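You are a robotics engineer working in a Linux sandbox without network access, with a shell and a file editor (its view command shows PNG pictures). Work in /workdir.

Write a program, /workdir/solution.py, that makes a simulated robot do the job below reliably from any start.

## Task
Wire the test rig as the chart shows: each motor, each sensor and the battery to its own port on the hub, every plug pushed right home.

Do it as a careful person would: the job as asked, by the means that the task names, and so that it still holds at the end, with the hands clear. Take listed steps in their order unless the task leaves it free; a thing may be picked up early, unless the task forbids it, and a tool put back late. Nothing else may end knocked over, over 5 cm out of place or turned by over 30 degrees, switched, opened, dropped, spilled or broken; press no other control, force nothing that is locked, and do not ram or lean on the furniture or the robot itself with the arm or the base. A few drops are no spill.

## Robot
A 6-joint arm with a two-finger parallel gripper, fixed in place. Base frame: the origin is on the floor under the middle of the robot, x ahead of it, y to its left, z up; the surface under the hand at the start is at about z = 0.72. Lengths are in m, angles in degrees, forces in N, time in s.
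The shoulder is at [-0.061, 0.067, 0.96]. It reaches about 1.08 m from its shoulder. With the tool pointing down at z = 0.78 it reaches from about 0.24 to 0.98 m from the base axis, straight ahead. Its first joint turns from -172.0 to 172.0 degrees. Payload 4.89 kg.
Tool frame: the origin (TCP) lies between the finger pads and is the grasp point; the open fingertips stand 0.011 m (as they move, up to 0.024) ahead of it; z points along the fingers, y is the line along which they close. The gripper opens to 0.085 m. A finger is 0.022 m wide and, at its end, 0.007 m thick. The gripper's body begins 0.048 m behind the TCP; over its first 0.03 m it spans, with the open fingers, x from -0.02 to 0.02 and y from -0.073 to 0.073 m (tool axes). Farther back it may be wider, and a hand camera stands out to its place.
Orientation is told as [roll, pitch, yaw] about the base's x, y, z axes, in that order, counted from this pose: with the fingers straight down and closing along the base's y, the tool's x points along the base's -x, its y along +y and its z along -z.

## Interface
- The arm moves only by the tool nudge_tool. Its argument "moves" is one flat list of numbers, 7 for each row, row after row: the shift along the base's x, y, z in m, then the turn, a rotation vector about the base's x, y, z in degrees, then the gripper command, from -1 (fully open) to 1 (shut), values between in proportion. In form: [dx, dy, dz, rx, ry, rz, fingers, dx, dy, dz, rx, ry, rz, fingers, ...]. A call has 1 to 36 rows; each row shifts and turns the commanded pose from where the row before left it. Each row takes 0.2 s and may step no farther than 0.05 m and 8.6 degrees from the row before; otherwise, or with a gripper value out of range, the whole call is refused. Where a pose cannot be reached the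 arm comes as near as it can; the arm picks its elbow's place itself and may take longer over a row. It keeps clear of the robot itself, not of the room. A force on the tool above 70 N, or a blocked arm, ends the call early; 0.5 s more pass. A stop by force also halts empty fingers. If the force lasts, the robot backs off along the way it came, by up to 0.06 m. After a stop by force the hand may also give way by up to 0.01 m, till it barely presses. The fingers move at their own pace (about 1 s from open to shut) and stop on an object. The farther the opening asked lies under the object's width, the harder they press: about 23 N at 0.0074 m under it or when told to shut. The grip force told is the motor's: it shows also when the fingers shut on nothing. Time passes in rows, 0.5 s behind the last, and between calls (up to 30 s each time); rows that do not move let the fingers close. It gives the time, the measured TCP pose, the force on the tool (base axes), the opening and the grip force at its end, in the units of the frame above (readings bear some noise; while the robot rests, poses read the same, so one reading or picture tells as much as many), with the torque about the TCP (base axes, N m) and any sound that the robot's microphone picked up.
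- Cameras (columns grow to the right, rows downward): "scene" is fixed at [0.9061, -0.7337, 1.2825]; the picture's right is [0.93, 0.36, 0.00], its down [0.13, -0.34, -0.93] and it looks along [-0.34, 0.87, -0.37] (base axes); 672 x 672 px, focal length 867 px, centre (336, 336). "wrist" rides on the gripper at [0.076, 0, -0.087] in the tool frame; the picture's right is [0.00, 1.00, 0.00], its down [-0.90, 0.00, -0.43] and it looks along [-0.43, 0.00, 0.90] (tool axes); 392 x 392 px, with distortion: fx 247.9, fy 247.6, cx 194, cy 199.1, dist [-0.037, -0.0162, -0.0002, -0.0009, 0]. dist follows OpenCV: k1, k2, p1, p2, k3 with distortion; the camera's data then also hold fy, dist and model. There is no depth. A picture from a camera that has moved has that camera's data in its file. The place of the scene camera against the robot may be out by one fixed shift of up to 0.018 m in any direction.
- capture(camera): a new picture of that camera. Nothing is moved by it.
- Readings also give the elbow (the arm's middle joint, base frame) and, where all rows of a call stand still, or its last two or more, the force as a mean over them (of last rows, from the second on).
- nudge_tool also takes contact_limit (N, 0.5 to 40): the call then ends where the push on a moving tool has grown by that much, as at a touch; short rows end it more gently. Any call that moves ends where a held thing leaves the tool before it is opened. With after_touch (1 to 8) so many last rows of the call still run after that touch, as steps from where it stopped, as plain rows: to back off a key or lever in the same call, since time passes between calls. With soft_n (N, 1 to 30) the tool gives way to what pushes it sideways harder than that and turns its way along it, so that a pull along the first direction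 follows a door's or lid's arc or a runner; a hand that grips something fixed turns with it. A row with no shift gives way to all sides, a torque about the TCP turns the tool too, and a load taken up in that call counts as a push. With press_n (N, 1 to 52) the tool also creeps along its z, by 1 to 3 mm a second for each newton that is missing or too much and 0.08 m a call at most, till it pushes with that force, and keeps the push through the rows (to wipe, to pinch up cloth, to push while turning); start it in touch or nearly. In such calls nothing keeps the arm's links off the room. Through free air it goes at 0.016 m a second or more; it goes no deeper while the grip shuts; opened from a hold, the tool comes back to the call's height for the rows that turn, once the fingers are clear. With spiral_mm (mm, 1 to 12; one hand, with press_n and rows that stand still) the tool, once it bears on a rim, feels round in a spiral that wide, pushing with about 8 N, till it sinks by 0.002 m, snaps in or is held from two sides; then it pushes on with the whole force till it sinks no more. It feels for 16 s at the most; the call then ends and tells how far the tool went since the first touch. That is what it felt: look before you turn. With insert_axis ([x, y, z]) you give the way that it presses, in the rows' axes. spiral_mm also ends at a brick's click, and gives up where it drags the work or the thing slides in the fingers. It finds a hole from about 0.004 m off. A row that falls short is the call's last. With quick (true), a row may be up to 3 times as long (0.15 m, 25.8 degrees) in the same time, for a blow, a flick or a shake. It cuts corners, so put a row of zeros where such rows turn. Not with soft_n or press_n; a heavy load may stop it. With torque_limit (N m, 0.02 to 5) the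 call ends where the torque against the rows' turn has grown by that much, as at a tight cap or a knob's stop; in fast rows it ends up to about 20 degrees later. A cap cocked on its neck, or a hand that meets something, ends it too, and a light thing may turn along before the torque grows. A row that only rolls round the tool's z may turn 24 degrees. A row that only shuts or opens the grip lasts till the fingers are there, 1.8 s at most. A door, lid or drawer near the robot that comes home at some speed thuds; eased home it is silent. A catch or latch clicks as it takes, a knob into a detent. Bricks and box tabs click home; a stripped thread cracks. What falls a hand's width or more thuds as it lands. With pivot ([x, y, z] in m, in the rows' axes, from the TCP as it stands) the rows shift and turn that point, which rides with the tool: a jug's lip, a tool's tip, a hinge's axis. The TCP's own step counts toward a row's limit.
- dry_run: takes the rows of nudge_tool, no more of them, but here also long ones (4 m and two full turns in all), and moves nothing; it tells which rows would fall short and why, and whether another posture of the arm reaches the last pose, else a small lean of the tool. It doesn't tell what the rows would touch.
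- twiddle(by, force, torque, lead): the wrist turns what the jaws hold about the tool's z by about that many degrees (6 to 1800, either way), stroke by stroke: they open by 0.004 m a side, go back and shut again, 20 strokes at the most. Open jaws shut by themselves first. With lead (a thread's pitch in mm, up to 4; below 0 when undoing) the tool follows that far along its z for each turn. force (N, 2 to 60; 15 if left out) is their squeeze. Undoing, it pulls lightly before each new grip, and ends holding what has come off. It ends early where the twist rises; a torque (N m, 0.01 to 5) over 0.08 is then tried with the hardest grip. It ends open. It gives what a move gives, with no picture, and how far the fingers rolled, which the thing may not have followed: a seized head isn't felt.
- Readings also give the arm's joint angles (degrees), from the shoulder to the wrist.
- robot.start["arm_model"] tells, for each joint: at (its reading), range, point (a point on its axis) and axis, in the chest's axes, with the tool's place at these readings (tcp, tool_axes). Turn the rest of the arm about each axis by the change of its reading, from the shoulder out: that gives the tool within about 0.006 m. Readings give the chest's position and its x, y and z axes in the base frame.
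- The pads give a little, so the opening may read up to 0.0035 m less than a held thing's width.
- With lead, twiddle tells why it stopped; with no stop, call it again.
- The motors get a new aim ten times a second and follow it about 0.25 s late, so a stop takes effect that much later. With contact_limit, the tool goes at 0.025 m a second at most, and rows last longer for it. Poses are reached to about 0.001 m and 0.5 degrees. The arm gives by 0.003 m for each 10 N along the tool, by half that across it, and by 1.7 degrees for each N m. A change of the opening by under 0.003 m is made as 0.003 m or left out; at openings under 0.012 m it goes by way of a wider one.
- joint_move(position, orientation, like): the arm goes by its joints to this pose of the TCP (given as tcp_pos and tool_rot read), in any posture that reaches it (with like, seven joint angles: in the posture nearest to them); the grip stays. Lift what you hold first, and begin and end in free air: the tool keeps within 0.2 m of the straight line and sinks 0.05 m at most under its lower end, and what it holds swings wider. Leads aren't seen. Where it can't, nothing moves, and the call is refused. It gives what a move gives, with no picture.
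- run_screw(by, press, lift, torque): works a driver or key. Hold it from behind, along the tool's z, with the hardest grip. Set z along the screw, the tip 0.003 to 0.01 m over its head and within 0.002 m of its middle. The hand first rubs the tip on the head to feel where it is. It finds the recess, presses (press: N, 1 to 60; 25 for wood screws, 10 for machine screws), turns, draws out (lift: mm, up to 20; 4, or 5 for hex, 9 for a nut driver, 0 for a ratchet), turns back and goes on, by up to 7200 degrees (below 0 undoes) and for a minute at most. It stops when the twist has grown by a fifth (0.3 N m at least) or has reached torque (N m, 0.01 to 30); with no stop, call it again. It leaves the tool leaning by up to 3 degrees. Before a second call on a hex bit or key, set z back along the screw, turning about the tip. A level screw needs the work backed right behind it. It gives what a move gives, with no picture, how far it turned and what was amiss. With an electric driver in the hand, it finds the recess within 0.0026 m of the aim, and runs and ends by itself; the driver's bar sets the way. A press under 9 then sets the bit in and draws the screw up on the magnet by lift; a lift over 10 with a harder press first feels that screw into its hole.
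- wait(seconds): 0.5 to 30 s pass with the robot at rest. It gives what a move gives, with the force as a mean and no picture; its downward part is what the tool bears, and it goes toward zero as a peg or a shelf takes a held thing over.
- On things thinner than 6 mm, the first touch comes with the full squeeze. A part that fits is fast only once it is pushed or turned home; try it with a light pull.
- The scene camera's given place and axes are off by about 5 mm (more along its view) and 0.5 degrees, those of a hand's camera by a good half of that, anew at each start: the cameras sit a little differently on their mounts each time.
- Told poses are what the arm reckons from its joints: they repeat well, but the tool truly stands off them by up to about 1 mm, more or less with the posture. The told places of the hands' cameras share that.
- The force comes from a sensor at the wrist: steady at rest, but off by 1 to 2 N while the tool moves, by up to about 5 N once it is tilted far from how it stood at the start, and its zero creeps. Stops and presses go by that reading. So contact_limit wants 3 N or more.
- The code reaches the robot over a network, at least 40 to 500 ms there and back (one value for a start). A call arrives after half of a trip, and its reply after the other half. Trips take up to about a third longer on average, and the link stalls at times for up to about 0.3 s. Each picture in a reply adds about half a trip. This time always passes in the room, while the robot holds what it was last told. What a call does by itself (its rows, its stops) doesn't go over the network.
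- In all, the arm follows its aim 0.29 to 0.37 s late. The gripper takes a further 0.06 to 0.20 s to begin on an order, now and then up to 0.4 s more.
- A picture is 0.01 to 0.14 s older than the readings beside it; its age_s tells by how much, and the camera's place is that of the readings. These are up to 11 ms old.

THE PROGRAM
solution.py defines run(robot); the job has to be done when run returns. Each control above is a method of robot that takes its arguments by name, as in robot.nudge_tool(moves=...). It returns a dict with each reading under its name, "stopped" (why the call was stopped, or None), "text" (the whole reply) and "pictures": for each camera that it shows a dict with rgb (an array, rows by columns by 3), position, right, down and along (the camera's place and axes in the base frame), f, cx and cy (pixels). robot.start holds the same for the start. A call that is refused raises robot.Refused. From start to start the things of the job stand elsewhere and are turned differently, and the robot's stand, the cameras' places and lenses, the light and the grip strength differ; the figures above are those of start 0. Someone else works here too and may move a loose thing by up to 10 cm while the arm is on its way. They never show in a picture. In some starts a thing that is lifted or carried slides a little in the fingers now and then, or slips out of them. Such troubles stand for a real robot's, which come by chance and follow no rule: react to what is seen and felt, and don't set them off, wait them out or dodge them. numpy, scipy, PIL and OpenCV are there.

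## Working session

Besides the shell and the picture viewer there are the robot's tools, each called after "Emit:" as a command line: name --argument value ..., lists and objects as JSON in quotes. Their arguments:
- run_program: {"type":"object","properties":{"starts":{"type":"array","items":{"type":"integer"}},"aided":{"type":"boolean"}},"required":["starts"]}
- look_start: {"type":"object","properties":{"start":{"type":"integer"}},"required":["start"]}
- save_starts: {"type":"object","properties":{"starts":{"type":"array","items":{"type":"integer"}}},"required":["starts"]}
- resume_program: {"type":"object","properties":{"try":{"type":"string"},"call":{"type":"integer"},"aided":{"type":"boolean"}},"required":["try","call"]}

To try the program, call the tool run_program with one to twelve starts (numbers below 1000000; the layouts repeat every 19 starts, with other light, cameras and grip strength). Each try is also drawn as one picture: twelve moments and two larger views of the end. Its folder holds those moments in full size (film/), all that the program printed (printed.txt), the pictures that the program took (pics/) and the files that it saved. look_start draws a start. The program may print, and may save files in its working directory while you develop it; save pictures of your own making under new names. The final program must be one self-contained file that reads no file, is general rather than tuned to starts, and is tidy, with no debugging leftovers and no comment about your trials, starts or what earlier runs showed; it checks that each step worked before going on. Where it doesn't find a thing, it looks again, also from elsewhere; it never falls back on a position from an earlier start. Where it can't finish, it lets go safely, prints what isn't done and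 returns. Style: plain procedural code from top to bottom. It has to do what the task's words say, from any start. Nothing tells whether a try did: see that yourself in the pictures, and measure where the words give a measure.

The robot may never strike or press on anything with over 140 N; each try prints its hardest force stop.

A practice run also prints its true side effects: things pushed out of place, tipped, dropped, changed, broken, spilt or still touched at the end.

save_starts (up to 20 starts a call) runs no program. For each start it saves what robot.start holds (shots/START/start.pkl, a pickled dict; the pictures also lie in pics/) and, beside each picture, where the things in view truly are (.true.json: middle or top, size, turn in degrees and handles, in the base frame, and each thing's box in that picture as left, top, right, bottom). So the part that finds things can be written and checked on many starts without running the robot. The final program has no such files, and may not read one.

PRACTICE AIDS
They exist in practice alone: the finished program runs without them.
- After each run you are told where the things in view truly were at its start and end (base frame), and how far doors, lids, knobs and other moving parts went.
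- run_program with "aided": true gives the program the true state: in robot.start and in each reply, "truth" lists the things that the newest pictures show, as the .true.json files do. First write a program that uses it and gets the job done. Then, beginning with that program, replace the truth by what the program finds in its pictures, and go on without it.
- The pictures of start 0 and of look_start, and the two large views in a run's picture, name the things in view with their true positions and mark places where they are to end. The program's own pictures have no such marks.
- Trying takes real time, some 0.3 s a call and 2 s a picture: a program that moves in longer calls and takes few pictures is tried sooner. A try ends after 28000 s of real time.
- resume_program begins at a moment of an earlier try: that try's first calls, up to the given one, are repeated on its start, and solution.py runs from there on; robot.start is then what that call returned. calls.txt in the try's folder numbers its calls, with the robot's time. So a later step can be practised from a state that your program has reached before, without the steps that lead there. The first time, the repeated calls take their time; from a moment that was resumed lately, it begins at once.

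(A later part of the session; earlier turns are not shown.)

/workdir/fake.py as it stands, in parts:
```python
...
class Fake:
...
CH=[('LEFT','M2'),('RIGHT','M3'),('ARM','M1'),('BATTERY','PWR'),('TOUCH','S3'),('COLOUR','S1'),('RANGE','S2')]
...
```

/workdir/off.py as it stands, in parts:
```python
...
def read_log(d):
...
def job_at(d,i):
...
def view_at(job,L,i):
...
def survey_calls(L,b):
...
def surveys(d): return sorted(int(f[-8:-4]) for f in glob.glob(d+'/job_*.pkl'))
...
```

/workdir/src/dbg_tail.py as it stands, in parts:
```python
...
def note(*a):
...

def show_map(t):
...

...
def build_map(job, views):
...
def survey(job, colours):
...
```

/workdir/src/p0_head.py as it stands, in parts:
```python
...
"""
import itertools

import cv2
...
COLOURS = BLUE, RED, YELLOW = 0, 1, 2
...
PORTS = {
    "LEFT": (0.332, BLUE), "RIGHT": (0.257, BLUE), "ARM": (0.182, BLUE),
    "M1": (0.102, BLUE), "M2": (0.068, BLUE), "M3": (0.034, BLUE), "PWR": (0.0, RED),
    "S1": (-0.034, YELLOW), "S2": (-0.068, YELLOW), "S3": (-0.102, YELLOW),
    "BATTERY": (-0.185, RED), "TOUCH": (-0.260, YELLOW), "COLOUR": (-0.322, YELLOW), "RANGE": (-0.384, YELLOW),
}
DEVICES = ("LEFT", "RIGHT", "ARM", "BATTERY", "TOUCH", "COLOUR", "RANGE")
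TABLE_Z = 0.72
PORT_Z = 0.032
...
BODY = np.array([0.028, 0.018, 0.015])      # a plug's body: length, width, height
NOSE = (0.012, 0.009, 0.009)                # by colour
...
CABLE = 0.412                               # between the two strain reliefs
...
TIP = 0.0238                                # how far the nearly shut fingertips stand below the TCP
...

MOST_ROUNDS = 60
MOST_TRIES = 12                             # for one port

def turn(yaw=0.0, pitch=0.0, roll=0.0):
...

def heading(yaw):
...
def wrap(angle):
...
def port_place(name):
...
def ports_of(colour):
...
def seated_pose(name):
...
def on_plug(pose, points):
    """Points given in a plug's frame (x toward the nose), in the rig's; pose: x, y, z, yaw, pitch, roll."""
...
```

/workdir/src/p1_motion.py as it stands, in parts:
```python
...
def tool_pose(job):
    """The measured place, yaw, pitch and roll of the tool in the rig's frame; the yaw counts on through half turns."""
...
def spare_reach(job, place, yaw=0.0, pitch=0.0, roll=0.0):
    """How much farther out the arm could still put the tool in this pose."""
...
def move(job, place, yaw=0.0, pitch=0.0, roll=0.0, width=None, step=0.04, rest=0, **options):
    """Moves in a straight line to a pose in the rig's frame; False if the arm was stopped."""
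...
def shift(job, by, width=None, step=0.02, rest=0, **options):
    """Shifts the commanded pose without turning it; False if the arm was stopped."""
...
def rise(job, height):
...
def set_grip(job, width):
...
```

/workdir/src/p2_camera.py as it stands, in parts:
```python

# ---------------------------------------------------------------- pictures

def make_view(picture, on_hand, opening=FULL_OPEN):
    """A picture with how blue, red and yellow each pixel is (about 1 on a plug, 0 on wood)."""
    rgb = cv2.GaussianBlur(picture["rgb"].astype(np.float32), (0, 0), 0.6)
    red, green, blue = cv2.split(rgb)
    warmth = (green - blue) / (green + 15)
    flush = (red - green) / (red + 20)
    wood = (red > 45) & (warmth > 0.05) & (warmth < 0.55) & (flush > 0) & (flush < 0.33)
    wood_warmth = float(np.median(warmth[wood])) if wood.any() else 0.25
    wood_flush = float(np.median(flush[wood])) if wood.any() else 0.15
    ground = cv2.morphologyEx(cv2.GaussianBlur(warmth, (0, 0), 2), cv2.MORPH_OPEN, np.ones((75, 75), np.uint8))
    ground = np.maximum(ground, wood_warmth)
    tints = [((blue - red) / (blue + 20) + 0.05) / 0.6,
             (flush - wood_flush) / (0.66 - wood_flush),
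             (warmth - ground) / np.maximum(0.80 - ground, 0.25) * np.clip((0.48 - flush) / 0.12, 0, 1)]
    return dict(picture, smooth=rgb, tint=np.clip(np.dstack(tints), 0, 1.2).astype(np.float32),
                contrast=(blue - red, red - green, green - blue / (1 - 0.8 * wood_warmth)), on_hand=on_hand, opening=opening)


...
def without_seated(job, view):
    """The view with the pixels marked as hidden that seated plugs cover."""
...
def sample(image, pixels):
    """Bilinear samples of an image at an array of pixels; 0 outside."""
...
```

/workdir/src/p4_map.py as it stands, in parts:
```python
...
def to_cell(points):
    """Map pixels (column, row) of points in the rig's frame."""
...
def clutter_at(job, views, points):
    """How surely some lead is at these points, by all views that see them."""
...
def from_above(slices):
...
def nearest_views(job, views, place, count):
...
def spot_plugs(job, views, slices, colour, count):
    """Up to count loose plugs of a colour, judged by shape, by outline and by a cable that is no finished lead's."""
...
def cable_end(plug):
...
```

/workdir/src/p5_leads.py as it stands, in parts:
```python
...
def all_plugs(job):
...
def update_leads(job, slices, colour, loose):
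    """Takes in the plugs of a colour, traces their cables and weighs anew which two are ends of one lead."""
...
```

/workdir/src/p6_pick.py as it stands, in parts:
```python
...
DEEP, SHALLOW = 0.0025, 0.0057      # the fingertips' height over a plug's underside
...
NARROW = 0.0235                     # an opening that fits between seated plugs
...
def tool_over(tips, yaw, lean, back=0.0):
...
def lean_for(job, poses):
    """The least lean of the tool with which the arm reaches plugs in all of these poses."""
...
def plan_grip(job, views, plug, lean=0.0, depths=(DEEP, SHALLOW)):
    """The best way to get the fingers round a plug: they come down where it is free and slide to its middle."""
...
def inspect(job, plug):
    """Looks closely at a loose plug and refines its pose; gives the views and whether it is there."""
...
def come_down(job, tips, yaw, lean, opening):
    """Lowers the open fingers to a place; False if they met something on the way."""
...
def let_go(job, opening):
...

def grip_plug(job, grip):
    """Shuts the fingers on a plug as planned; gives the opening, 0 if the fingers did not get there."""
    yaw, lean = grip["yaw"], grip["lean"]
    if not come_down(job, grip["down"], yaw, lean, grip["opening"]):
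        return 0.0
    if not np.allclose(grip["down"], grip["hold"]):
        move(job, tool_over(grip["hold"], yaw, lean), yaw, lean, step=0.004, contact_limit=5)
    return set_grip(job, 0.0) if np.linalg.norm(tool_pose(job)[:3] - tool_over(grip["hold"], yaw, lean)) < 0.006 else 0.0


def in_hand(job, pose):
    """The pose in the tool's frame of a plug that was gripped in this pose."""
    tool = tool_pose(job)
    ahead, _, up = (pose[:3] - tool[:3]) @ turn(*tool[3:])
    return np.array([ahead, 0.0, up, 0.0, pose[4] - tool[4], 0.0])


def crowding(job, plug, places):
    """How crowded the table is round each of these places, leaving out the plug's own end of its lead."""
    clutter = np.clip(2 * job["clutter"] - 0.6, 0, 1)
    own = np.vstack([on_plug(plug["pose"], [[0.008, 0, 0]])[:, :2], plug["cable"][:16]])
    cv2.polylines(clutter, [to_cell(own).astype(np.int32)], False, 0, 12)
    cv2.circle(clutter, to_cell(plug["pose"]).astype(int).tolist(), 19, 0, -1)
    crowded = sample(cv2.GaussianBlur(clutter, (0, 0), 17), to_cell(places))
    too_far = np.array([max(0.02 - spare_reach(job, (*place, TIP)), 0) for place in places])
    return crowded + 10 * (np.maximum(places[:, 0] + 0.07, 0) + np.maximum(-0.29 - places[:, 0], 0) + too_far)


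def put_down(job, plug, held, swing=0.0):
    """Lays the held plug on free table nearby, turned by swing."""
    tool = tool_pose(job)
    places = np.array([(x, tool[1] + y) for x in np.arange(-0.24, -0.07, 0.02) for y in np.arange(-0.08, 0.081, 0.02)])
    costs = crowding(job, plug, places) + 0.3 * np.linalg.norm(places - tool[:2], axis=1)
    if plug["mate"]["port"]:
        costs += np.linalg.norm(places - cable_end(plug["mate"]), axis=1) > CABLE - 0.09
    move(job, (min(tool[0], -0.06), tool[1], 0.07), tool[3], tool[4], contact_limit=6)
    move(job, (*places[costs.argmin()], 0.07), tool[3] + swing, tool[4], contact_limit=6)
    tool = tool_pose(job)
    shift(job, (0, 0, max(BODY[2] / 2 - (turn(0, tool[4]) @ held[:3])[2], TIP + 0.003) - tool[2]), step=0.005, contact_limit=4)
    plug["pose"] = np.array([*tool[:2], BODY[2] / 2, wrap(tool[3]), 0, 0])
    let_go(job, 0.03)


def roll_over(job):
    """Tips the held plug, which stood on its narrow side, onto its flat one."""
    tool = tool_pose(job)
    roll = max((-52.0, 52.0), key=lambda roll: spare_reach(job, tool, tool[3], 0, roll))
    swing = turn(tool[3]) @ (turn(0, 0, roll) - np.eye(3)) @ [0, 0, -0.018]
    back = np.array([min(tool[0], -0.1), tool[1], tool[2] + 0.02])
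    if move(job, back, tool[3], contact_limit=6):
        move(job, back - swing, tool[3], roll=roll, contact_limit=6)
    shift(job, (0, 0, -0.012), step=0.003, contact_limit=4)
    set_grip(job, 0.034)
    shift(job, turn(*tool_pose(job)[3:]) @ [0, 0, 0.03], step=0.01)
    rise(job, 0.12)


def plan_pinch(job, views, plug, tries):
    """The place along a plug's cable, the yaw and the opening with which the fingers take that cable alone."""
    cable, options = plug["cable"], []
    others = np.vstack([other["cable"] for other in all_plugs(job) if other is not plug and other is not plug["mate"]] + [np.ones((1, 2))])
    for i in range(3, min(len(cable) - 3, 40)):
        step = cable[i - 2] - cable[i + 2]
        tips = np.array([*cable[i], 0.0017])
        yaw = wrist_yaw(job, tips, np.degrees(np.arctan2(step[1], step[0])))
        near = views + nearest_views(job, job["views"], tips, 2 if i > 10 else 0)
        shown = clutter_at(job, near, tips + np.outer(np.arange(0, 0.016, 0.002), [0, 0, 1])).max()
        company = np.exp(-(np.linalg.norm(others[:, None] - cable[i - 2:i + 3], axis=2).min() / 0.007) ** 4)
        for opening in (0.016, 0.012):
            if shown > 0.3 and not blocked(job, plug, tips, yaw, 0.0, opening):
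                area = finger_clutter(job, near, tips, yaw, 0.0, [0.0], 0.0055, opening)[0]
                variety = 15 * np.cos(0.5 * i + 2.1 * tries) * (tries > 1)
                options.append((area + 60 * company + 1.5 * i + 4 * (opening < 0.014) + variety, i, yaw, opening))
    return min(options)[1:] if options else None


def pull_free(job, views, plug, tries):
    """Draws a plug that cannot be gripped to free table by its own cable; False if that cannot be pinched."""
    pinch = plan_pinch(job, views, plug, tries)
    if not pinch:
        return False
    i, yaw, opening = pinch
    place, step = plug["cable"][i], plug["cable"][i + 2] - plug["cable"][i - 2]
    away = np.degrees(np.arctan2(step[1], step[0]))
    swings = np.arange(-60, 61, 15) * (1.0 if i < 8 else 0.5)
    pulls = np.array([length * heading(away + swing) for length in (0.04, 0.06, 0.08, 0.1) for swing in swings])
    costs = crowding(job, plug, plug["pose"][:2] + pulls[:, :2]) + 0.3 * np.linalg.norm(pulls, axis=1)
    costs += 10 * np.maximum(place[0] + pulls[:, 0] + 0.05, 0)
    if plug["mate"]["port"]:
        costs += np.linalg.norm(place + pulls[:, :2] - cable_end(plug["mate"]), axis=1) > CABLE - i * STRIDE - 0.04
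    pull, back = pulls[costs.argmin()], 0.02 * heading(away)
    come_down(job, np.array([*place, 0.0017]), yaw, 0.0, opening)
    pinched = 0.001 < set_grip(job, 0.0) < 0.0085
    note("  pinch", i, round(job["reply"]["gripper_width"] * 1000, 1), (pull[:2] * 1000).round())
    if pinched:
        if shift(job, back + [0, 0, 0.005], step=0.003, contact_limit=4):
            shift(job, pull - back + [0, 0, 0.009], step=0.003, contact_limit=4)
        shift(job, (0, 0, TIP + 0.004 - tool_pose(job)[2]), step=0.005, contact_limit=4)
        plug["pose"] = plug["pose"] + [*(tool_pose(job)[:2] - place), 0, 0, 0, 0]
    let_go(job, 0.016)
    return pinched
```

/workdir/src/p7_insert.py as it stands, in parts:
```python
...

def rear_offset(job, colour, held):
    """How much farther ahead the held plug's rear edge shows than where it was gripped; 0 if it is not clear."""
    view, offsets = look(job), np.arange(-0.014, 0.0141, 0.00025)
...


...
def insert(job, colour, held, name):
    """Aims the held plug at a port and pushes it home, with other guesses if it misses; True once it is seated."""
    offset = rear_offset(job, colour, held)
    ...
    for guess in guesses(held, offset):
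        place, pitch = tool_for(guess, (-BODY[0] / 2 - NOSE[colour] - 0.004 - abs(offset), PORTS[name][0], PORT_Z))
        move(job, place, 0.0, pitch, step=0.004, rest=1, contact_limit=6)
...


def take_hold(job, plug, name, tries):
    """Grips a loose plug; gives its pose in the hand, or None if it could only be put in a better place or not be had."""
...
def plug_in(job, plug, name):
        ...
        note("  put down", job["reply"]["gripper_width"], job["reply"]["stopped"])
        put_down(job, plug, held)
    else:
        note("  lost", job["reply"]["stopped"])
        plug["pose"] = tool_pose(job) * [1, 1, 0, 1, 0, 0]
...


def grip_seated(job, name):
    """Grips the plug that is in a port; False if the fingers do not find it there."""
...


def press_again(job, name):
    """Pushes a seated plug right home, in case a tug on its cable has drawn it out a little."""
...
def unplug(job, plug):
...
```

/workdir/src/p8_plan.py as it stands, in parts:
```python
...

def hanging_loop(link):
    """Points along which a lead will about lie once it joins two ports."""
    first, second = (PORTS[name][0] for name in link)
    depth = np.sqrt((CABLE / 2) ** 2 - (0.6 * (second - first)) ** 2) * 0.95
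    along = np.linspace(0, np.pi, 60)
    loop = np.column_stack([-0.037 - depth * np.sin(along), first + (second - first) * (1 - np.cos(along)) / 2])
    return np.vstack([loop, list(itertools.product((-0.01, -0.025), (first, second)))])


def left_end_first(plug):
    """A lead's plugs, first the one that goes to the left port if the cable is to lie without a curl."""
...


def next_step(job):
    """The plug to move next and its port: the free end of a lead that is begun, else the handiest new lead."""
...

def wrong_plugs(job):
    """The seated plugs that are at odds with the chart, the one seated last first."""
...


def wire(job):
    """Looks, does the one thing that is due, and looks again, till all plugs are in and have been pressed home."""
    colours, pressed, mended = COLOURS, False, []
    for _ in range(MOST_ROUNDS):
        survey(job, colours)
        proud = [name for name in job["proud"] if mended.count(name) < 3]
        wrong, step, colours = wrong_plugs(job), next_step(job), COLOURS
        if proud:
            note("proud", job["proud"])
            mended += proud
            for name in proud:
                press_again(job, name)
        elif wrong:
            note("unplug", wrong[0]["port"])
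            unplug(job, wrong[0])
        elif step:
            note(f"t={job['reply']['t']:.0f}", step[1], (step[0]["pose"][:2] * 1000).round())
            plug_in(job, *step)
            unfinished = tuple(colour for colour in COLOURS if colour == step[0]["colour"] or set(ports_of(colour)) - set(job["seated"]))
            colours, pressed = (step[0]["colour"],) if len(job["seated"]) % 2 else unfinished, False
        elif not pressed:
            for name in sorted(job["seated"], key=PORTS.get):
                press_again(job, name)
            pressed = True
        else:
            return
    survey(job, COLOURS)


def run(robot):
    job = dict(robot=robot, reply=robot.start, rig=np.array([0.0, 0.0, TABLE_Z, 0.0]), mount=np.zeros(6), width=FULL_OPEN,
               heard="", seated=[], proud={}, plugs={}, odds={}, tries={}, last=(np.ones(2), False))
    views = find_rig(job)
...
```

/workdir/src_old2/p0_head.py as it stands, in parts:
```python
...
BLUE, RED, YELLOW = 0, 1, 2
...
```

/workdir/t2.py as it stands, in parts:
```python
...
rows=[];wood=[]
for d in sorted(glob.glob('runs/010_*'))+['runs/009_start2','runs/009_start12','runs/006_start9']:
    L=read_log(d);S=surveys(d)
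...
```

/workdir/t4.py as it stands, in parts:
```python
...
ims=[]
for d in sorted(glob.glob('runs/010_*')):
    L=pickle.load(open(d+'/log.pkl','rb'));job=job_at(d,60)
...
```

View /workdir/v/a.png

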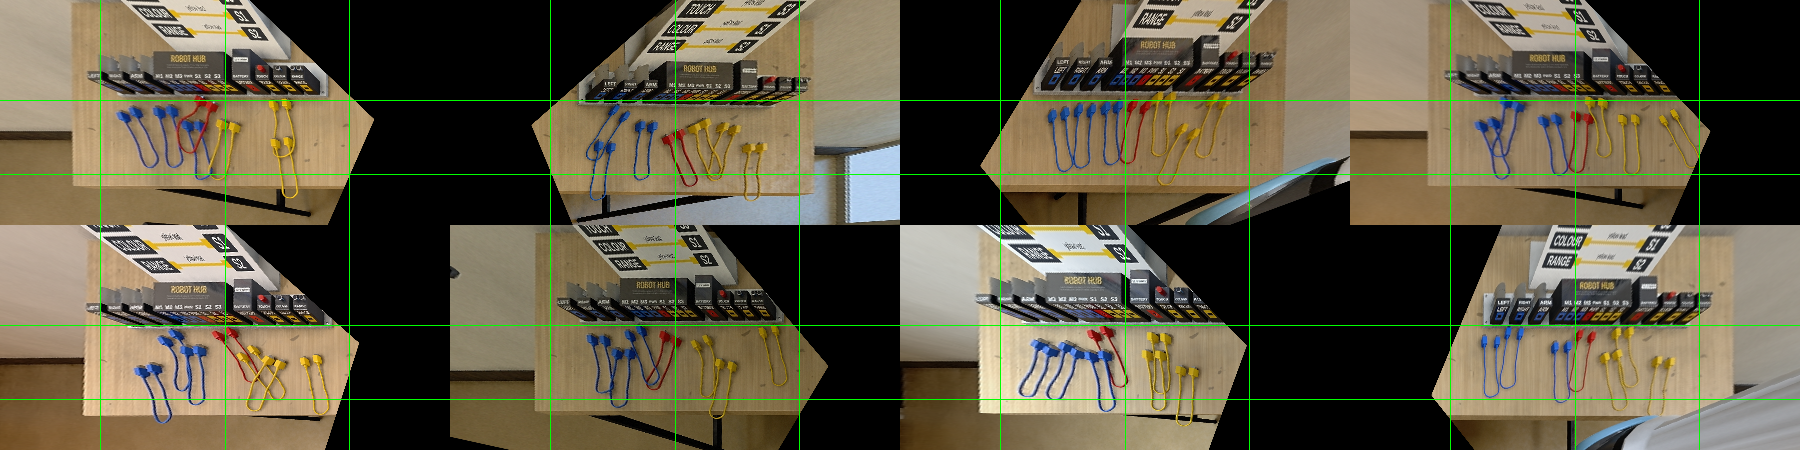

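```bash
cd /workdir; python3 - <<'E'
import re
def sub(f,a,b,n=1):
    s=open(f).read();assert s.count(a)>=1,(f,a);open(f,'w').write(s.replace(a,b) if n==0 else s.replace(a,b,n))
def cut(f,start,end,new):
    s=open(f).read();i=s.index(start);j=s.index(end,i) if end else len(s);open(f,'w').write(s[:i]+new+s[j:])
sub('src/p0_head.py','''DEVICES = ("LEFT", "RIGHT", "ARM", "BATTERY", "TOUCH", "COLOUR", "RANGE")''',
 '''# The devices in the order in which they are wired: on each side from the hub outward.
DEVICES = ("TOUCH", "BATTERY", "COLOUR", "RANGE", "ARM", "RIGHT", "LEFT")''')
sub('src/p0_head.py','MOST_ROUNDS = 60\nMOST_TRIES = 12                             # for one port','MOST_ROUNDS = 75\nMOST_TRIES = 12                             # for one port, and for clearing the way for one lead')
sub('src/p2_camera.py','''    tints = [((blue''','''    yellow = np.minimum(np.maximum(0.80 - ground, 0.25), np.interp(green, (215, 250), (80, 46)) / (green + 15))   # glare pales it
    tints = [((blue''')
sub('src/p2_camera.py','(warmth - ground) / np.maximum(0.80 - ground, 0.25) *','(warmth - ground) / yellow *')
f='src/p6_pick.py'
cut(f,'def grip_plug','def in_hand','''def grip_plug(job, grip):
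    """Shuts the fingers on a plug, gently at first; gives the opening, 0 if they did not get there or caught more than it."""
    yaw, lean = grip["yaw"], grip["lean"]
    hold = tool_over(grip["hold"], yaw, lean)
    if not come_down(job, grip["down"], yaw, lean, grip["opening"]):
        return 0.0
    if not np.allclose(grip["down"], grip["hold"]):
        move(job, hold, yaw, lean, step=0.004, contact_limit=5)
    if np.linalg.norm(tool_pose(job)[:3] - hold) > 0.006 or set_grip(job, 0.0145) > BODY[1] + 0.003:
        return 0.0
    return set_grip(job, 0.0)


''')
cut(f,'def crowding','def plan_pinch','''def crowding(job, plug, places):
    """How crowded the table is round each of these places, leaving out the plug's own end of its lead."""
    clutter = np.clip(2 * job["clutter"] - 0.6, 0, 1)
    own = np.vstack([on_plug(plug["pose"], [[0.008, 0, 0]])[:, :2], plug["cable"][:16]])
    cv2.polylines(clutter, [to_cell(own).astype(np.int32)], False, 0, 12)
    cv2.circle(clutter, to_cell(plug["pose"]).astype(int).tolist(), 19, 0, -1)
    crowded = sample(cv2.GaussianBlur(clutter, (0, 0), 17), to_cell(places))
    too_far = np.array([max(0.008 - spare_reach(job, (*place, TIP)), 0) for place in places])
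    return crowded + 10 * (np.maximum(places[:, 0] + 0.07, 0) + np.maximum(-0.29 - places[:, 0], 0) + too_far)


def off_line(point, starts, end):
    """How far a point is from each of the straight ways from these starts to one end."""
    ways = end - starts
    shares = np.clip(((point - starts) * ways).sum(1) / np.maximum((ways ** 2).sum(1), 1e-9), 0, 1)
    return np.linalg.norm(starts + shares[:, None] * ways - point, axis=1)


def free_pose(job, plug, ys):
    """Where to lay a plug down, at one of these y: on free table and with its cable trailing behind it."""
    bend = plug["cable"][:35][-1]
    places = np.array(list(itertools.product(np.arange(-0.26, -0.07, 0.01), np.clip(ys, -0.47, 0.45))))
    slack = np.linalg.norm(plug["pose"][:2] - bend) - np.linalg.norm(places - bend, axis=1)
    costs = crowding(job, plug, places) + np.maximum(0.6 * slack, -0.25 * slack) + 0.3 * np.abs(places[:, 1] - np.mean(ys))
    for other in all_plugs(job):
        if other is not plug and not other["port"]:
            costs += 0.08 * np.exp(-(off_line(other["pose"][:2], places, bend) / 0.025) ** 2)
    if plug["mate"]["port"]:
        costs += np.linalg.norm(places - cable_end(plug["mate"]), axis=1) > CABLE - 0.07
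    x, y = places[costs.argmin()]
    return np.array([x, y, BODY[2] / 2, np.clip(np.degrees(np.arctan2(y - bend[1], x - bend[0])), -45, 45), 0, 0])


def roll_over(job):
    """Tips the held plug, which stood on its narrow side, onto its flat one; to the other side if that failed before."""
    tool = tool_pose(job)
    roll = sorted((-56.0, 56.0), key=lambda roll: spare_reach(job, tool, tool[3], 0, roll))[job["setbacks"] % 2]
    swing = turn(tool[3]) @ (turn(0, 0, roll) - np.eye(3)) @ [0, 0, -0.018]
    back = np.array([min(tool[0], -0.1), tool[1], tool[2] + 0.02])
    if move(job, back, tool[3], contact_limit=6):
        move(job, back - swing, tool[3], roll=roll, contact_limit=6)
    shift(job, (0, 0, -0.022), step=0.003, contact_limit=4)
    set_grip(job, 0.034)
    shift(job, turn(*tool_pose(job)[3:]) @ [0, 0, 0.03], step=0.01)
    rise(job, 0.12)


''')
sub(f,'def plan_pinch(job, views, plug, tries):','def plan_pinch(job, views, plug):')
sub(f,'''    for i in range(3, min(len(cable) - 3, 40)):''','''    for i in range(3, min(len(cable) - 3, 16 + 6 * job["setbacks"], 40)):''')
sub(f,'''variety = 15 * np.cos(0.5 * i + 2.1 * tries) * (tries > 1)''','''variety = 15 * np.cos(0.5 * i + 2.1 * job["setbacks"]) * (job["setbacks"] > 1)''')
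sub(f,'def pull_free(job, views, plug, tries):','def pull_free(job, views, plug):')
sub(f,'plan_pinch(job, views, plug, tries)','plan_pinch(job, views, plug)')
f='src/p7_insert.py'
cut(f,'# ------','def rear_offset','''# ---------------------------------------------------------------- carrying and plugging in

CARRY_Z = 0.053


def holds_plug(job, within=0.0006):
    return abs(job["reply"]["gripper_width"] - BODY[1]) < within


def tool_for(held, centre, yaw=0.0):
    """The tool's place, yaw and pitch that put the held plug level at this centre."""
    return np.asarray(centre[:3]) - turn(yaw, -held[4]) @ held[:3], yaw, -held[4]


def carry(job, held, centre, yaw):
    """Lifts the held plug over the other leads and brings it to a place; False if it is lost or its cable catches."""
    tool, height = tool_pose(job), CARRY_Z + 0.015 * min(job["setbacks"] // 3, 2)
    above = tool_for(held, (*(centre[:2] - 0.025 * heading(yaw)[:2]), height), yaw)
    stops = [((*tool[:2], above[0][2]), *tool[3:5]), above, tool_for(held, centre, yaw)]
    if tool[0] > -0.05:
        stops.insert(1, ((-0.06, tool[1], above[0][2]), *tool[3:5]))
    for stop in stops:
        arrived = any(job["reply"]["gripper_width"] > BODY[2] and move(job, *stop, step=0.005, contact_limit=min(5 + job["setbacks"] / 2, 9))
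                      for _ in range(2))
        if not arrived:
            return False
    return job["reply"]["gripper_width"] > BODY[2]


def put_down(job, plug, held, pose, yaw=None):
    """Lays the held plug on the table in this pose, or where it gets stuck on the way; True if it got there."""
    arrived = carry(job, held, pose[:3] + [0, 0, 0.009], pose[3] if yaw is None else yaw)
    tool = tool_pose(job)
    if set_grip(job, 0.0) > 0.01:
        shift(job, (0, 0, max(BODY[2] / 2 - (turn(0, tool[4]) @ held[:3])[2], TIP + 0.003) - tool[2]), step=0.005, contact_limit=4)
    plug["pose"] = np.array([*on_plug(tool, held[:3])[:2], BODY[2] / 2, wrap(tool[3]), 0, 0])
    note("  put", arrived, (plug["pose"][[0, 1, 3]] * [1e3, 1e3, 1]).round())
    let_go(job, 0.028)
    return arrived


''')
sub(f,'''        place, pitch = tool_for(guess, (-BODY[0] / 2 - NOSE[colour] - 0.004 - abs(offset), PORTS[name][0], PORT_Z))''','''        place, _, pitch = tool_for(guess, (-BODY[0] / 2 - NOSE[colour] - 0.004 - abs(offset), PORTS[name][0], PORT_Z))''')
cut(f,'def take_hold','def grip_seated','''def take_hold(job, plug, goal, crowded=False):
    """Grips a loose plug; gives its pose in the hand and whether the grip is a clean one, or None if it is not had this time."""
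    place, pulled = job["last"]
    stuck = np.linalg.norm(plug["pose"][:2] - place) < 0.01
    job["last"], job["setbacks"] = (plug["pose"][:2], False), job["setbacks"] + 1
    views, there = inspect(job, plug)
    if not there and not stuck and plug["sureness"] > 2.8:
        note("  not there")
        return None, False
    lean = lean_for(job, [plug["pose"], goal])
    grip = plan_grip(job, views, plug, lean, (SHALLOW,) if crowded or lean else (DEEP, SHALLOW)) if there else dict(cost=np.inf)
    note("  pose", (plug["pose"] * [1e3, 1e3, 1e3, 1, 1, 1]).round(1), "c%.0f" % grip["cost"], "" if grip["cost"] == np.inf else "a%.0f h%.0f L%.0f" % (*[(grip[k] - plug["pose"][:3]) @ heading(plug["pose"][3]) * 1e3 for k in ("down", "hold")], lean))
    plug["stirred"] = plug["mate"]["stirred"] = True
    if grip["cost"] == np.inf or (not pulled if stuck else grip["cost"] > 15 + 15 * job["setbacks"]):
        job["last"] = job["last"][0], True
        if pull_free(job, views, plug) or grip["cost"] == np.inf:
            return None, False
    ahead = on_plug(plug["pose"], list(itertools.product(np.arange(0.018, 0.03, 0.002), (-0.012, -0.008, 0.008, 0.012), (0.004, 0.009))))
    opening = grip_plug(job, grip)
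    note("  opening %.1f" % (opening * 1000))
    held = in_hand(job, plug["pose"])
    if opening < 0.012:
        let_go(job, grip["opening"])
        return None, False
    if grip["combs"] or clutter_at(job, views, ahead).max() > 0.6:
        note("  shed")
        shift(job, -0.04 * heading(plug["pose"][3]) + [0, 0, 0.003], step=0.004, contact_limit=5)
    if abs(opening - BODY[2]) < 0.0012:
        roll_over(job)
    elif abs(wrap(grip["yaw"] - plug["pose"][3])) > 90:
        put_down(job, plug, held, pose_near(job, plug), grip["yaw"] - np.clip(wrap(plug["pose"][3]), -90, 90))
        plug["pose"][3] += 180
    else:
        return held, holds_plug(job, 0.0003) and np.linalg.norm(grip["down"] - grip["hold"]) < 0.009
    return None, False


def pose_near(job, plug):
    return free_pose(job, plug, plug["pose"][1] + np.arange(-0.05, 0.051, 0.01))


def park(job, plug, y):
    """One go at laying a loose plug aside, at this y."""
    held, _ = take_hold(job, plug, free_pose(job, plug, [y]))
    if held is not None and put_down(job, plug, held, free_pose(job, plug, [y])):
        job["setbacks"] = 0


def plug_in(job, plug, name):
    """One go at bringing a loose plug into a port, or at least into a better place for that."""
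    crowded = any(abs(PORTS[other][0] - PORTS[name][0]) < 0.04 for other in job["seated"])
    held, clean = take_hold(job, plug, seated_pose(name), crowded)
    if held is None:
        return
    if (clean or job["setbacks"] > 3 and holds_plug(job)) and carry(job, held, port_place(name) + [-0.042, 0, 0.005], 0.0):
        if insert(job, plug["colour"], held, name):
            plug["port"], plug["pose"], job["setbacks"] = name, seated_pose(name), 0
            job["seated"].append(name)
            let_go(job, NARROW)
            return
    note("  back", job["reply"]["gripper_width"], job["reply"]["stopped"])
    put_down(job, plug, held, pose_near(job, plug))


''')
sub(f,'''        put_down(job, plug, held)
    else:
        let_go(job, NARROW)''','''        put_down(job, plug, held, pose_near(job, plug))
    else:
        let_go(job, NARROW)''')
f='src/p8_plan.py'
cut(f,'def hanging_loop','def left_end_first','''def hanging_loop(link):
    """Points along which a lead will lie once it joins two ports."""
    right, left = sorted(PORTS[name][0] for name in link)
    far = -0.042 - np.sqrt(((CABLE - 0.06) / 2) ** 2 - min((left - right - 0.06) / 2, 0.17) ** 2)
    corners = np.array([(0, right), (-0.06, right), (far, (left + right) / 2 - 0.045), (far, (left + right) / 2 + 0.045), (-0.06, left), (0, left)])
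    return np.vstack([np.linspace(first, second, 15) for first, second in zip(corners, corners[1:])])


''')
cut(f,'def next_step','def wrong_plugs','''def making_way(job, link, leads, side):
    """The plugs of these leads, given from the inside out, that must go to this side for a link, each with its new y."""
    loop, moves, taken, pushed = hanging_loop(link), [], -np.inf, False
    for plug in (plug for lead in leads for plug in lead[::-side]):
        x, y = plug["pose"][:2]
        covered = np.hypot(loop[:, 0] - x, np.maximum(side * (y - loop[:, 1]), 0)).min() < 0.036
        pushed = covered or (pushed and side * y < taken - 0.012)
        if pushed:
            ports = [*link] + [name for name in job["seated"] if PORTS[name][1] == plug["colour"]]
            y = side * max(taken, max(side * PORTS[name][0] for name in ports) + 0.045)
            moves.append((plug, y))
        taken = max(taken, side * y + 0.048)
    return moves[::-1]


def clearing_plan(job, link, lead, others):
    """The cost and the moves, the outermost first, that keep other leads' plugs from being covered by this lead."""
    colour, total, plan = PORTS[link[0]][1], 0.0, []
    for side in (-1, 1):
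        own = [other for other in others if side == (1 if other[0]["colour"] < max(colour, RED) else -1)]
        options = []
        for leads in itertools.permutations(own):
            moves = making_way(job, link, leads, side)
            cost = sum(0.3 + 4 * abs(y - plug["pose"][1]) for plug, y in moves)
            cost += sum(20 * max(side * (inner[0]["pose"][1] - outer[0]["pose"][1]) - 0.05, 0) for inner, outer in zip(leads, leads[1:]))
            cost += sum(plug["trouble"] * 0.6 ** i for i, plug in enumerate([plug for plug, _ in moves] + list(lead)))
            options.append((cost, moves))
        cost, moves = min(options, key=lambda option: option[0])
        total, plan = total + cost, plan + moves
    return total, plan


def first_end(job, lead, link):
    """Which end of a lead goes in first: the one that moves away from the other, else the handier one."""
    def cost(end):
        y, port, mate = lead[end]["pose"][1], PORTS[link[end]][0], lead[1 - end]["pose"][1]
        return 40 * max(0.045 + (mate - port) * (1, -1)[end], 0) + 2 * abs(port - y) + lead[end]["trouble"] + 0.7 * job["tries"][link[end]]

    end = min((0, 1), key=cost)
    return lead[end], link[end]


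def next_step(job):
    """The next plug to move, and the port that it goes into or the y at which it is laid aside; None if there is none."""
    loose = sorted((plug for plug in all_plugs(job) if not plug["port"]), key=lambda plug: -plug["pose"][0])
    leads = [left_end_first(plug) for plug in loose if plug["mate"]["pose"] is not None and not plug["mate"]["port"] and id(plug) < id(plug["mate"])]
    begun = [(plug, job["chart"][plug["mate"]["port"]]) for plug in loose if plug["mate"]["port"]]
    for plug in loose:
        plug["trouble"] = min(plan_grip(job, nearest_views(job, job["views"], plug["pose"], 4), plug)["cost"], 60) / 15
    for name in [name for _, name in begun] + list(DEVICES):
        link = tuple(sorted((name, job["chart"][name]), key=PORTS.get, reverse=True))
        if name in job["seated"] or max(job["tries"][port] for port in link) >= MOST_TRIES:
            continue
        options = [(clearing_plan(job, link, (), leads), (plug, name)) for plug, port in begun if port == name]
        for lead in leads if job["chart"][name] not in job["seated"] else ():
            if lead[0]["colour"] == PORTS[name][1]:
                cost, moves = clearing_plan(job, link, lead, [other for other in leads if other is not lead])
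                cost += 3 * sum(abs(PORTS[port][0] - plug["pose"][1]) for plug, port in zip(lead, link))
                options.append(((cost, moves), first_end(job, lead, link)))
        if options:
            (_, moves), step = min(options, key=lambda option: option[0][0])
            clears = moves and job["tries"][link] < MOST_TRIES
            job["tries"][link if clears else step[1]] += 1
            return moves[0] if clears else step
    return None


''')
cut(f,'def wire','def run','''def wire(job):
    """Looks, does the one thing that is due, and looks again, till all plugs are in and have been pressed home."""
    colours, pressed, mended = COLOURS, False, []
    for _ in range(MOST_ROUNDS):
        survey(job, colours)
        proud = [name for name in job["proud"] if mended.count(name) < 3]
        wrong, colours = wrong_plugs(job), COLOURS
        if proud:
            note("proud", {k: round(v * 1e3, 1) for k, v in job["proud"].items()})
            mended += proud
            for name in proud:
                press_again(job, name)
        elif wrong:
            note("unplug", wrong[0]["port"])
            unplug(job, wrong[0])
        elif step := next_step(job):
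            plug, goal = step
            note(f"t={job['reply']['t']:.0f}", goal if goal in PORTS else "%s>%.0f" % ("BRY"[plug["colour"]], goal * 1e3), (plug["pose"][:2] * 1000).round())
            (plug_in if goal in PORTS else park)(job, plug, goal)
            colours, pressed = (plug["colour"],), False
            if plug["port"] and plug["mate"]["port"]:
                colours = tuple(colour for colour in COLOURS if colour == plug["colour"] or set(ports_of(colour)) - set(job["seated"]))
        elif not pressed:
            for name in sorted(job["seated"], key=PORTS.get):
                press_again(job, name)
            pressed = True
        else:
            return
    survey(job, COLOURS)


''')
sub(f,'tries={}, last=(np.ones(2), False))','tries=collections.Counter(), setbacks=0, last=(np.ones(2), False))')
sub('src/p0_head.py','import itertools\n','import collections\nimport itertools\n')
E
cat fake.py | head -60; grep -n "DEVICES" src/p*.py
```

```text
exec(open('off.py').read())
class Fake:
    def __init__(s,L,a,b):
        s.L=L;s.C=caps(L,a,b);s.r=dict(last_reply(L,a));s.w=0.018
    def nudge_tool(s,moves,**k):
        m=np.array(moves).reshape(-1,7);assert len(m)<=36 and np.isfinite(m).all()
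        assert np.linalg.norm(m[:,:3],axis=1).max()<=0.05 and np.linalg.norm(m[:,3:6],axis=1).max()<=8.6
        R=Rotation.from_euler('xyz',s.r['tool_rot'],degrees=True)
        for x in m: R=Rotation.from_rotvec(x[3:6],degrees=True)*R
        e=R.as_euler('xyz',degrees=True);p=np.array(s.r['tcp_pos'])+m[:,:3].sum(0)
        w=(1-m[-1,6])/2*0.085
        s.r=dict(s.r,tcp_pos=p,tool_rot=e,gripper_width=w if w>0.001 else s.w,text='heard: snap' if k.get('contact_limit')==21 else '',stopped=None,contact_force=[0,0,0],**{'joint angles':[0,-e[2]]})
        return s.r
    def capture(s,camera):
        i=min(s.C,key=lambda i:np.linalg.norm(np.array(last_reply(s.L,i)['tcp_pos'])-s.r['tcp_pos']))
        return dict(pictures={camera:pic(s.L,i)})
CH=[('LEFT','M2'),('RIGHT','M3'),('ARM','M1'),('BATTERY','PWR'),('TOUCH','S3'),('COLOUR','S1'),('RANGE','S2')]
def fake_job(d,prev,a,b):
    L=read_log(d);job=job_at(d,prev);new=job_at(d,b);F=Fake(L,a,b)
    job.update(robot=F,reply=F.r,proud={},last=(np.ones(2),False),chart=dict(CH+[c[::-1] for c in CH]),heard='',seated=list(job_at(d,a+1)['seated']))
    return job,F
if __name__=='__main__':
    for d,prev,a,b in (('runs/008_start0',619,636,692),('runs/008_start2',418,440,470),('runs/008_start15',515,530,553)):
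        job,F=fake_job(d,prev,a,b);t0=time.time()
        survey(job,COLOURS if d[-1]=='0' else (YELLOW,));print(job['seated'],job['proud'],time.time()-t0)
        for p in job['plugs'][YELLOW]: print('  ',p['port'],p['pose'],p.get('sureness'),p['mate']['port'],len(p['cable']))
        print('wrong',[p['port'] for p in wrong_plugs(job)])
        st=next_step(job);print(st[1],st[0]['pose'],time.time()-t0)
        print(plan_pinch(job,job['views'][:4],st[0],1),time.time()-t0)
        F.w=0.003;pull_free(job,job['views'][:4],st[0],2);F.w=0.018
        plug_in(job,*st);print(time.time()-t0)
        p=[p for p in all_plugs(job) if p['port'] in job['seated']][0];press_again(job,p['port']);unplug(job,p);roll_over(job)
    h=np.array([0.002,0,-0.022,0,0,0])
    for o in (0,0.002,-0.002,-0.004,0.007): print(o,np.array(guesses(h,o))[:,[0,1,2,4]].tolist())
src/p0_head.py:29:DEVICES = ("TOUCH", "BATTERY", "COLOUR", "RANGE", "ARM", "RIGHT", "LEFT")
src/p3z_chart.py:23:                   key=lambda line: line[1][:, 1].mean())[:len(DEVICES)]
src/p3z_chart.py:24:    if len(lines) < len(DEVICES):
src/p3z_chart.py:70:            devices, first = read_column([row[1] for row in own], [name for name in names if name in DEVICES])
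src/p3z_chart.py:71:            sockets, second = read_column([row[2] for row in own], [name for name in names if name not in DEVICES])
src/p3z_chart.py:74:        if len(links) == len(DEVICES) and min(margins) > 0.08:
src/p8_plan.py:73:    for name in [name for _, name in begun] + list(DEVICES):
```

```bash
cd /workdir; python3 - <<'E'
s=open('src/p7_insert.py').read()
s=s.replace('''    plug["pose"] = np.array([*on_plug(tool, held[:3])[:2], BODY[2] / 2, wrap(tool[3]), 0, 0])
''','''    plug["pose"], job["last"] = np.array([*on_plug(tool, held[:3])[:2], BODY[2] / 2, wrap(tool[3]), 0, 0]), (np.ones(2), False)
''')
open('src/p7_insert.py','w').write(s)
E
cat > t5.py <<'E'
exec(open('fake.py').read().split("if __name__")[0])
o=[]
for d in sorted(glob.glob('runs/010_*'))+['runs/009_start2','runs/009_start12']:
    L=read_log(d);a=surveys(d)[0];job=job_at(d,a);I=survey_calls(L,a);F=Fake(L,I[0],a)
    job.update(robot=F,reply=F.r,proud={},last=(np.ones(2),False),chart=dict(CH+[c[::-1] for c in CH]),heard='',seated=[],plugs={},odds={},tries=collections.Counter(),setbacks=0)
    views=[without_seated(job,view_at(job,L,i)) for i in I];slices=build_map(job,views);job['views'],job['clutter']=views,from_above(slices).max(2)
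    for c in COLOURS: update_leads(job,slices,c,spot_plugs(job,views,slices,c,len(ports_of(c))))
    im=show_map(from_above(slices)*0.7);txt=[min(round(float(p['sureness']),1) for p in all_plugs(job))];t0=time.time()
    for k in range(30):
        st=next_step(job)
        if not st: break
        p,g=st
        if g in PORTS: txt.append(g);p['port']=g;p['pose']=seated_pose(g);job['seated'].append(g);p['cable']=np.array([cable_end(p)]*2)
        else:
            q=free_pose(job,p,[g]);txt.append('%s%.0f>%.0f'%('BRY'[p['colour']],p['pose'][1]*1e3,g*1e3))
            cv2.arrowedLine(im,to_cell(p['pose']).astype(int).tolist(),to_cell(q).astype(int).tolist(),(255,255,255),1,cv2.LINE_AA,0,0.03)
            cv2.polylines(im,[(to_cell(on_plug(q,[[-.06,0,0],[-.014,0,0],[-.014,-.009,0],[.014,-.009,0],[.02,0,0],[.014,.009,0],[-.014,.009,0],[-.014,0,0]]))).astype(np.int32)],False,(0,255,0),2,cv2.LINE_AA)
            old=np.vstack([p['pose'][None,:2],p['cable'][:30]]);cv2.polylines(job['clutter'],[to_cell(old).astype(np.int32)],False,0,12);cv2.circle(job['clutter'],to_cell(p['pose']).astype(int).tolist(),19,0,-1)
            p['pose']=q;n=min(35,len(p['cable']));p['cable']=p['cable'].copy();p['cable'][:n]=np.linspace(cable_end(p),p['cable'][n-1],n)
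            cv2.polylines(job['clutter'],[to_cell(p['cable'][:n]).astype(np.int32)],False,1,4);cv2.circle(job['clutter'],to_cell(q).astype(int).tolist(),13,1,-1)
    print(d[-7:],*txt,round(time.time()-t0))
    im=im[15:440,130:1130].copy();cv2.putText(im,d[-7:],(800,400),0,1,(255,255,255),2);o.append(cv2.resize(im,None,fx=0.62,fy=0.62,interpolation=cv2.INTER_AREA))
while len(o)%3:o.append(o[0]*0)
cv2.imwrite('v/a.png',np.vstack([np.hstack(o[i:i+3]) for i in range(0,len(o),3)])[...,::-1])
E
python3 t5.py
```

```text
_start0 3.8 Y-276>-449 Y-226>-401 Y-282>-353 Y-232>-305 TOUCH S3 BATTERY PWR S1 COLOUR RANGE S2 B355>371 B309>323 B110>275 B218>275 B60>227 M1 ARM RIGHT M3 M2 LEFT 21
_start1 4.2 Y-367>-449 Y-317>-401 Y-257>-353 Y-209>-305 TOUCH S3 BATTERY PWR S1 COLOUR S2 RANGE B301>371 B251>323 B239>275 B196>227 ARM M1 B275>350 RIGHT M3 M2 LEFT 21
start15 4.1 Y-241>-457 Y-195>-305 S3 TOUCH PWR BATTERY S1 COLOUR RANGE S2 B309>371 B260>323 B208>275 B158>227 ARM M1 B275>350 RIGHT M3 LEFT M2 12
_start3 4.1 Y-401>-449 Y-357>-401 Y-246>-353 Y-196>-305 TOUCH S3 PWR BATTERY S1 COLOUR RANGE S2 B350>371 B301>323 B255>275 B208>227 ARM M1 M3 RIGHT M2 LEFT 14
_start4 4.0 Y-380>-449 Y-330>-401 Y-127>-353 Y-86>-305 TOUCH S3 PWR BATTERY S1 COLOUR RANGE S2 B316>371 B268>323 B138>275 B88>227 M1 ARM M3 RIGHT M2 LEFT 14
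_start5 4.1 Y-231>-498 Y-182>-305 TOUCH S3 BATTERY PWR Y-402>-415 Y-353>-367 S1 COLOUR S2 RANGE B327>371 B277>323 B228>275 B177>227 ARM M1 RIGHT M3 LEFT M2 13
_start6 4.2 Y-288>-449 Y-238>-401 Y-179>-449 Y-129>-401 Y-160>-353 Y-109>-305 S3 TOUCH BATTERY PWR S1 COLOUR RANGE S2 B311>371 B267>323 B108>275 B56>227 M1 ARM M3 RIGHT M2 LEFT 14
_start7 4.1 Y-351>-449 Y-301>-401 Y-191>-353 Y-141>-305 S3 TOUCH PWR BATTERY S1 COLOUR S2 RANGE ARM M1 M3 RIGHT M2 LEFT 11
_start2 4.0 Y-253>-428 Y-205>-305 TOUCH S3 BATTERY PWR S1 COLOUR RANGE S2 B355>371 B310>323 B138>275 B95>275 B48>227 ARM M1 M3 RIGHT M2 LEFT 11
start12 3.8 Y-358>-449 Y-313>-401 Y-233>-353 Y-186>-305 TOUCH S3 BATTERY PWR S1 COLOUR RANGE S2 B354>371 B305>323 B222>275 B179>227 ARM M1 RIGHT M3 M2 LEFT 13
```

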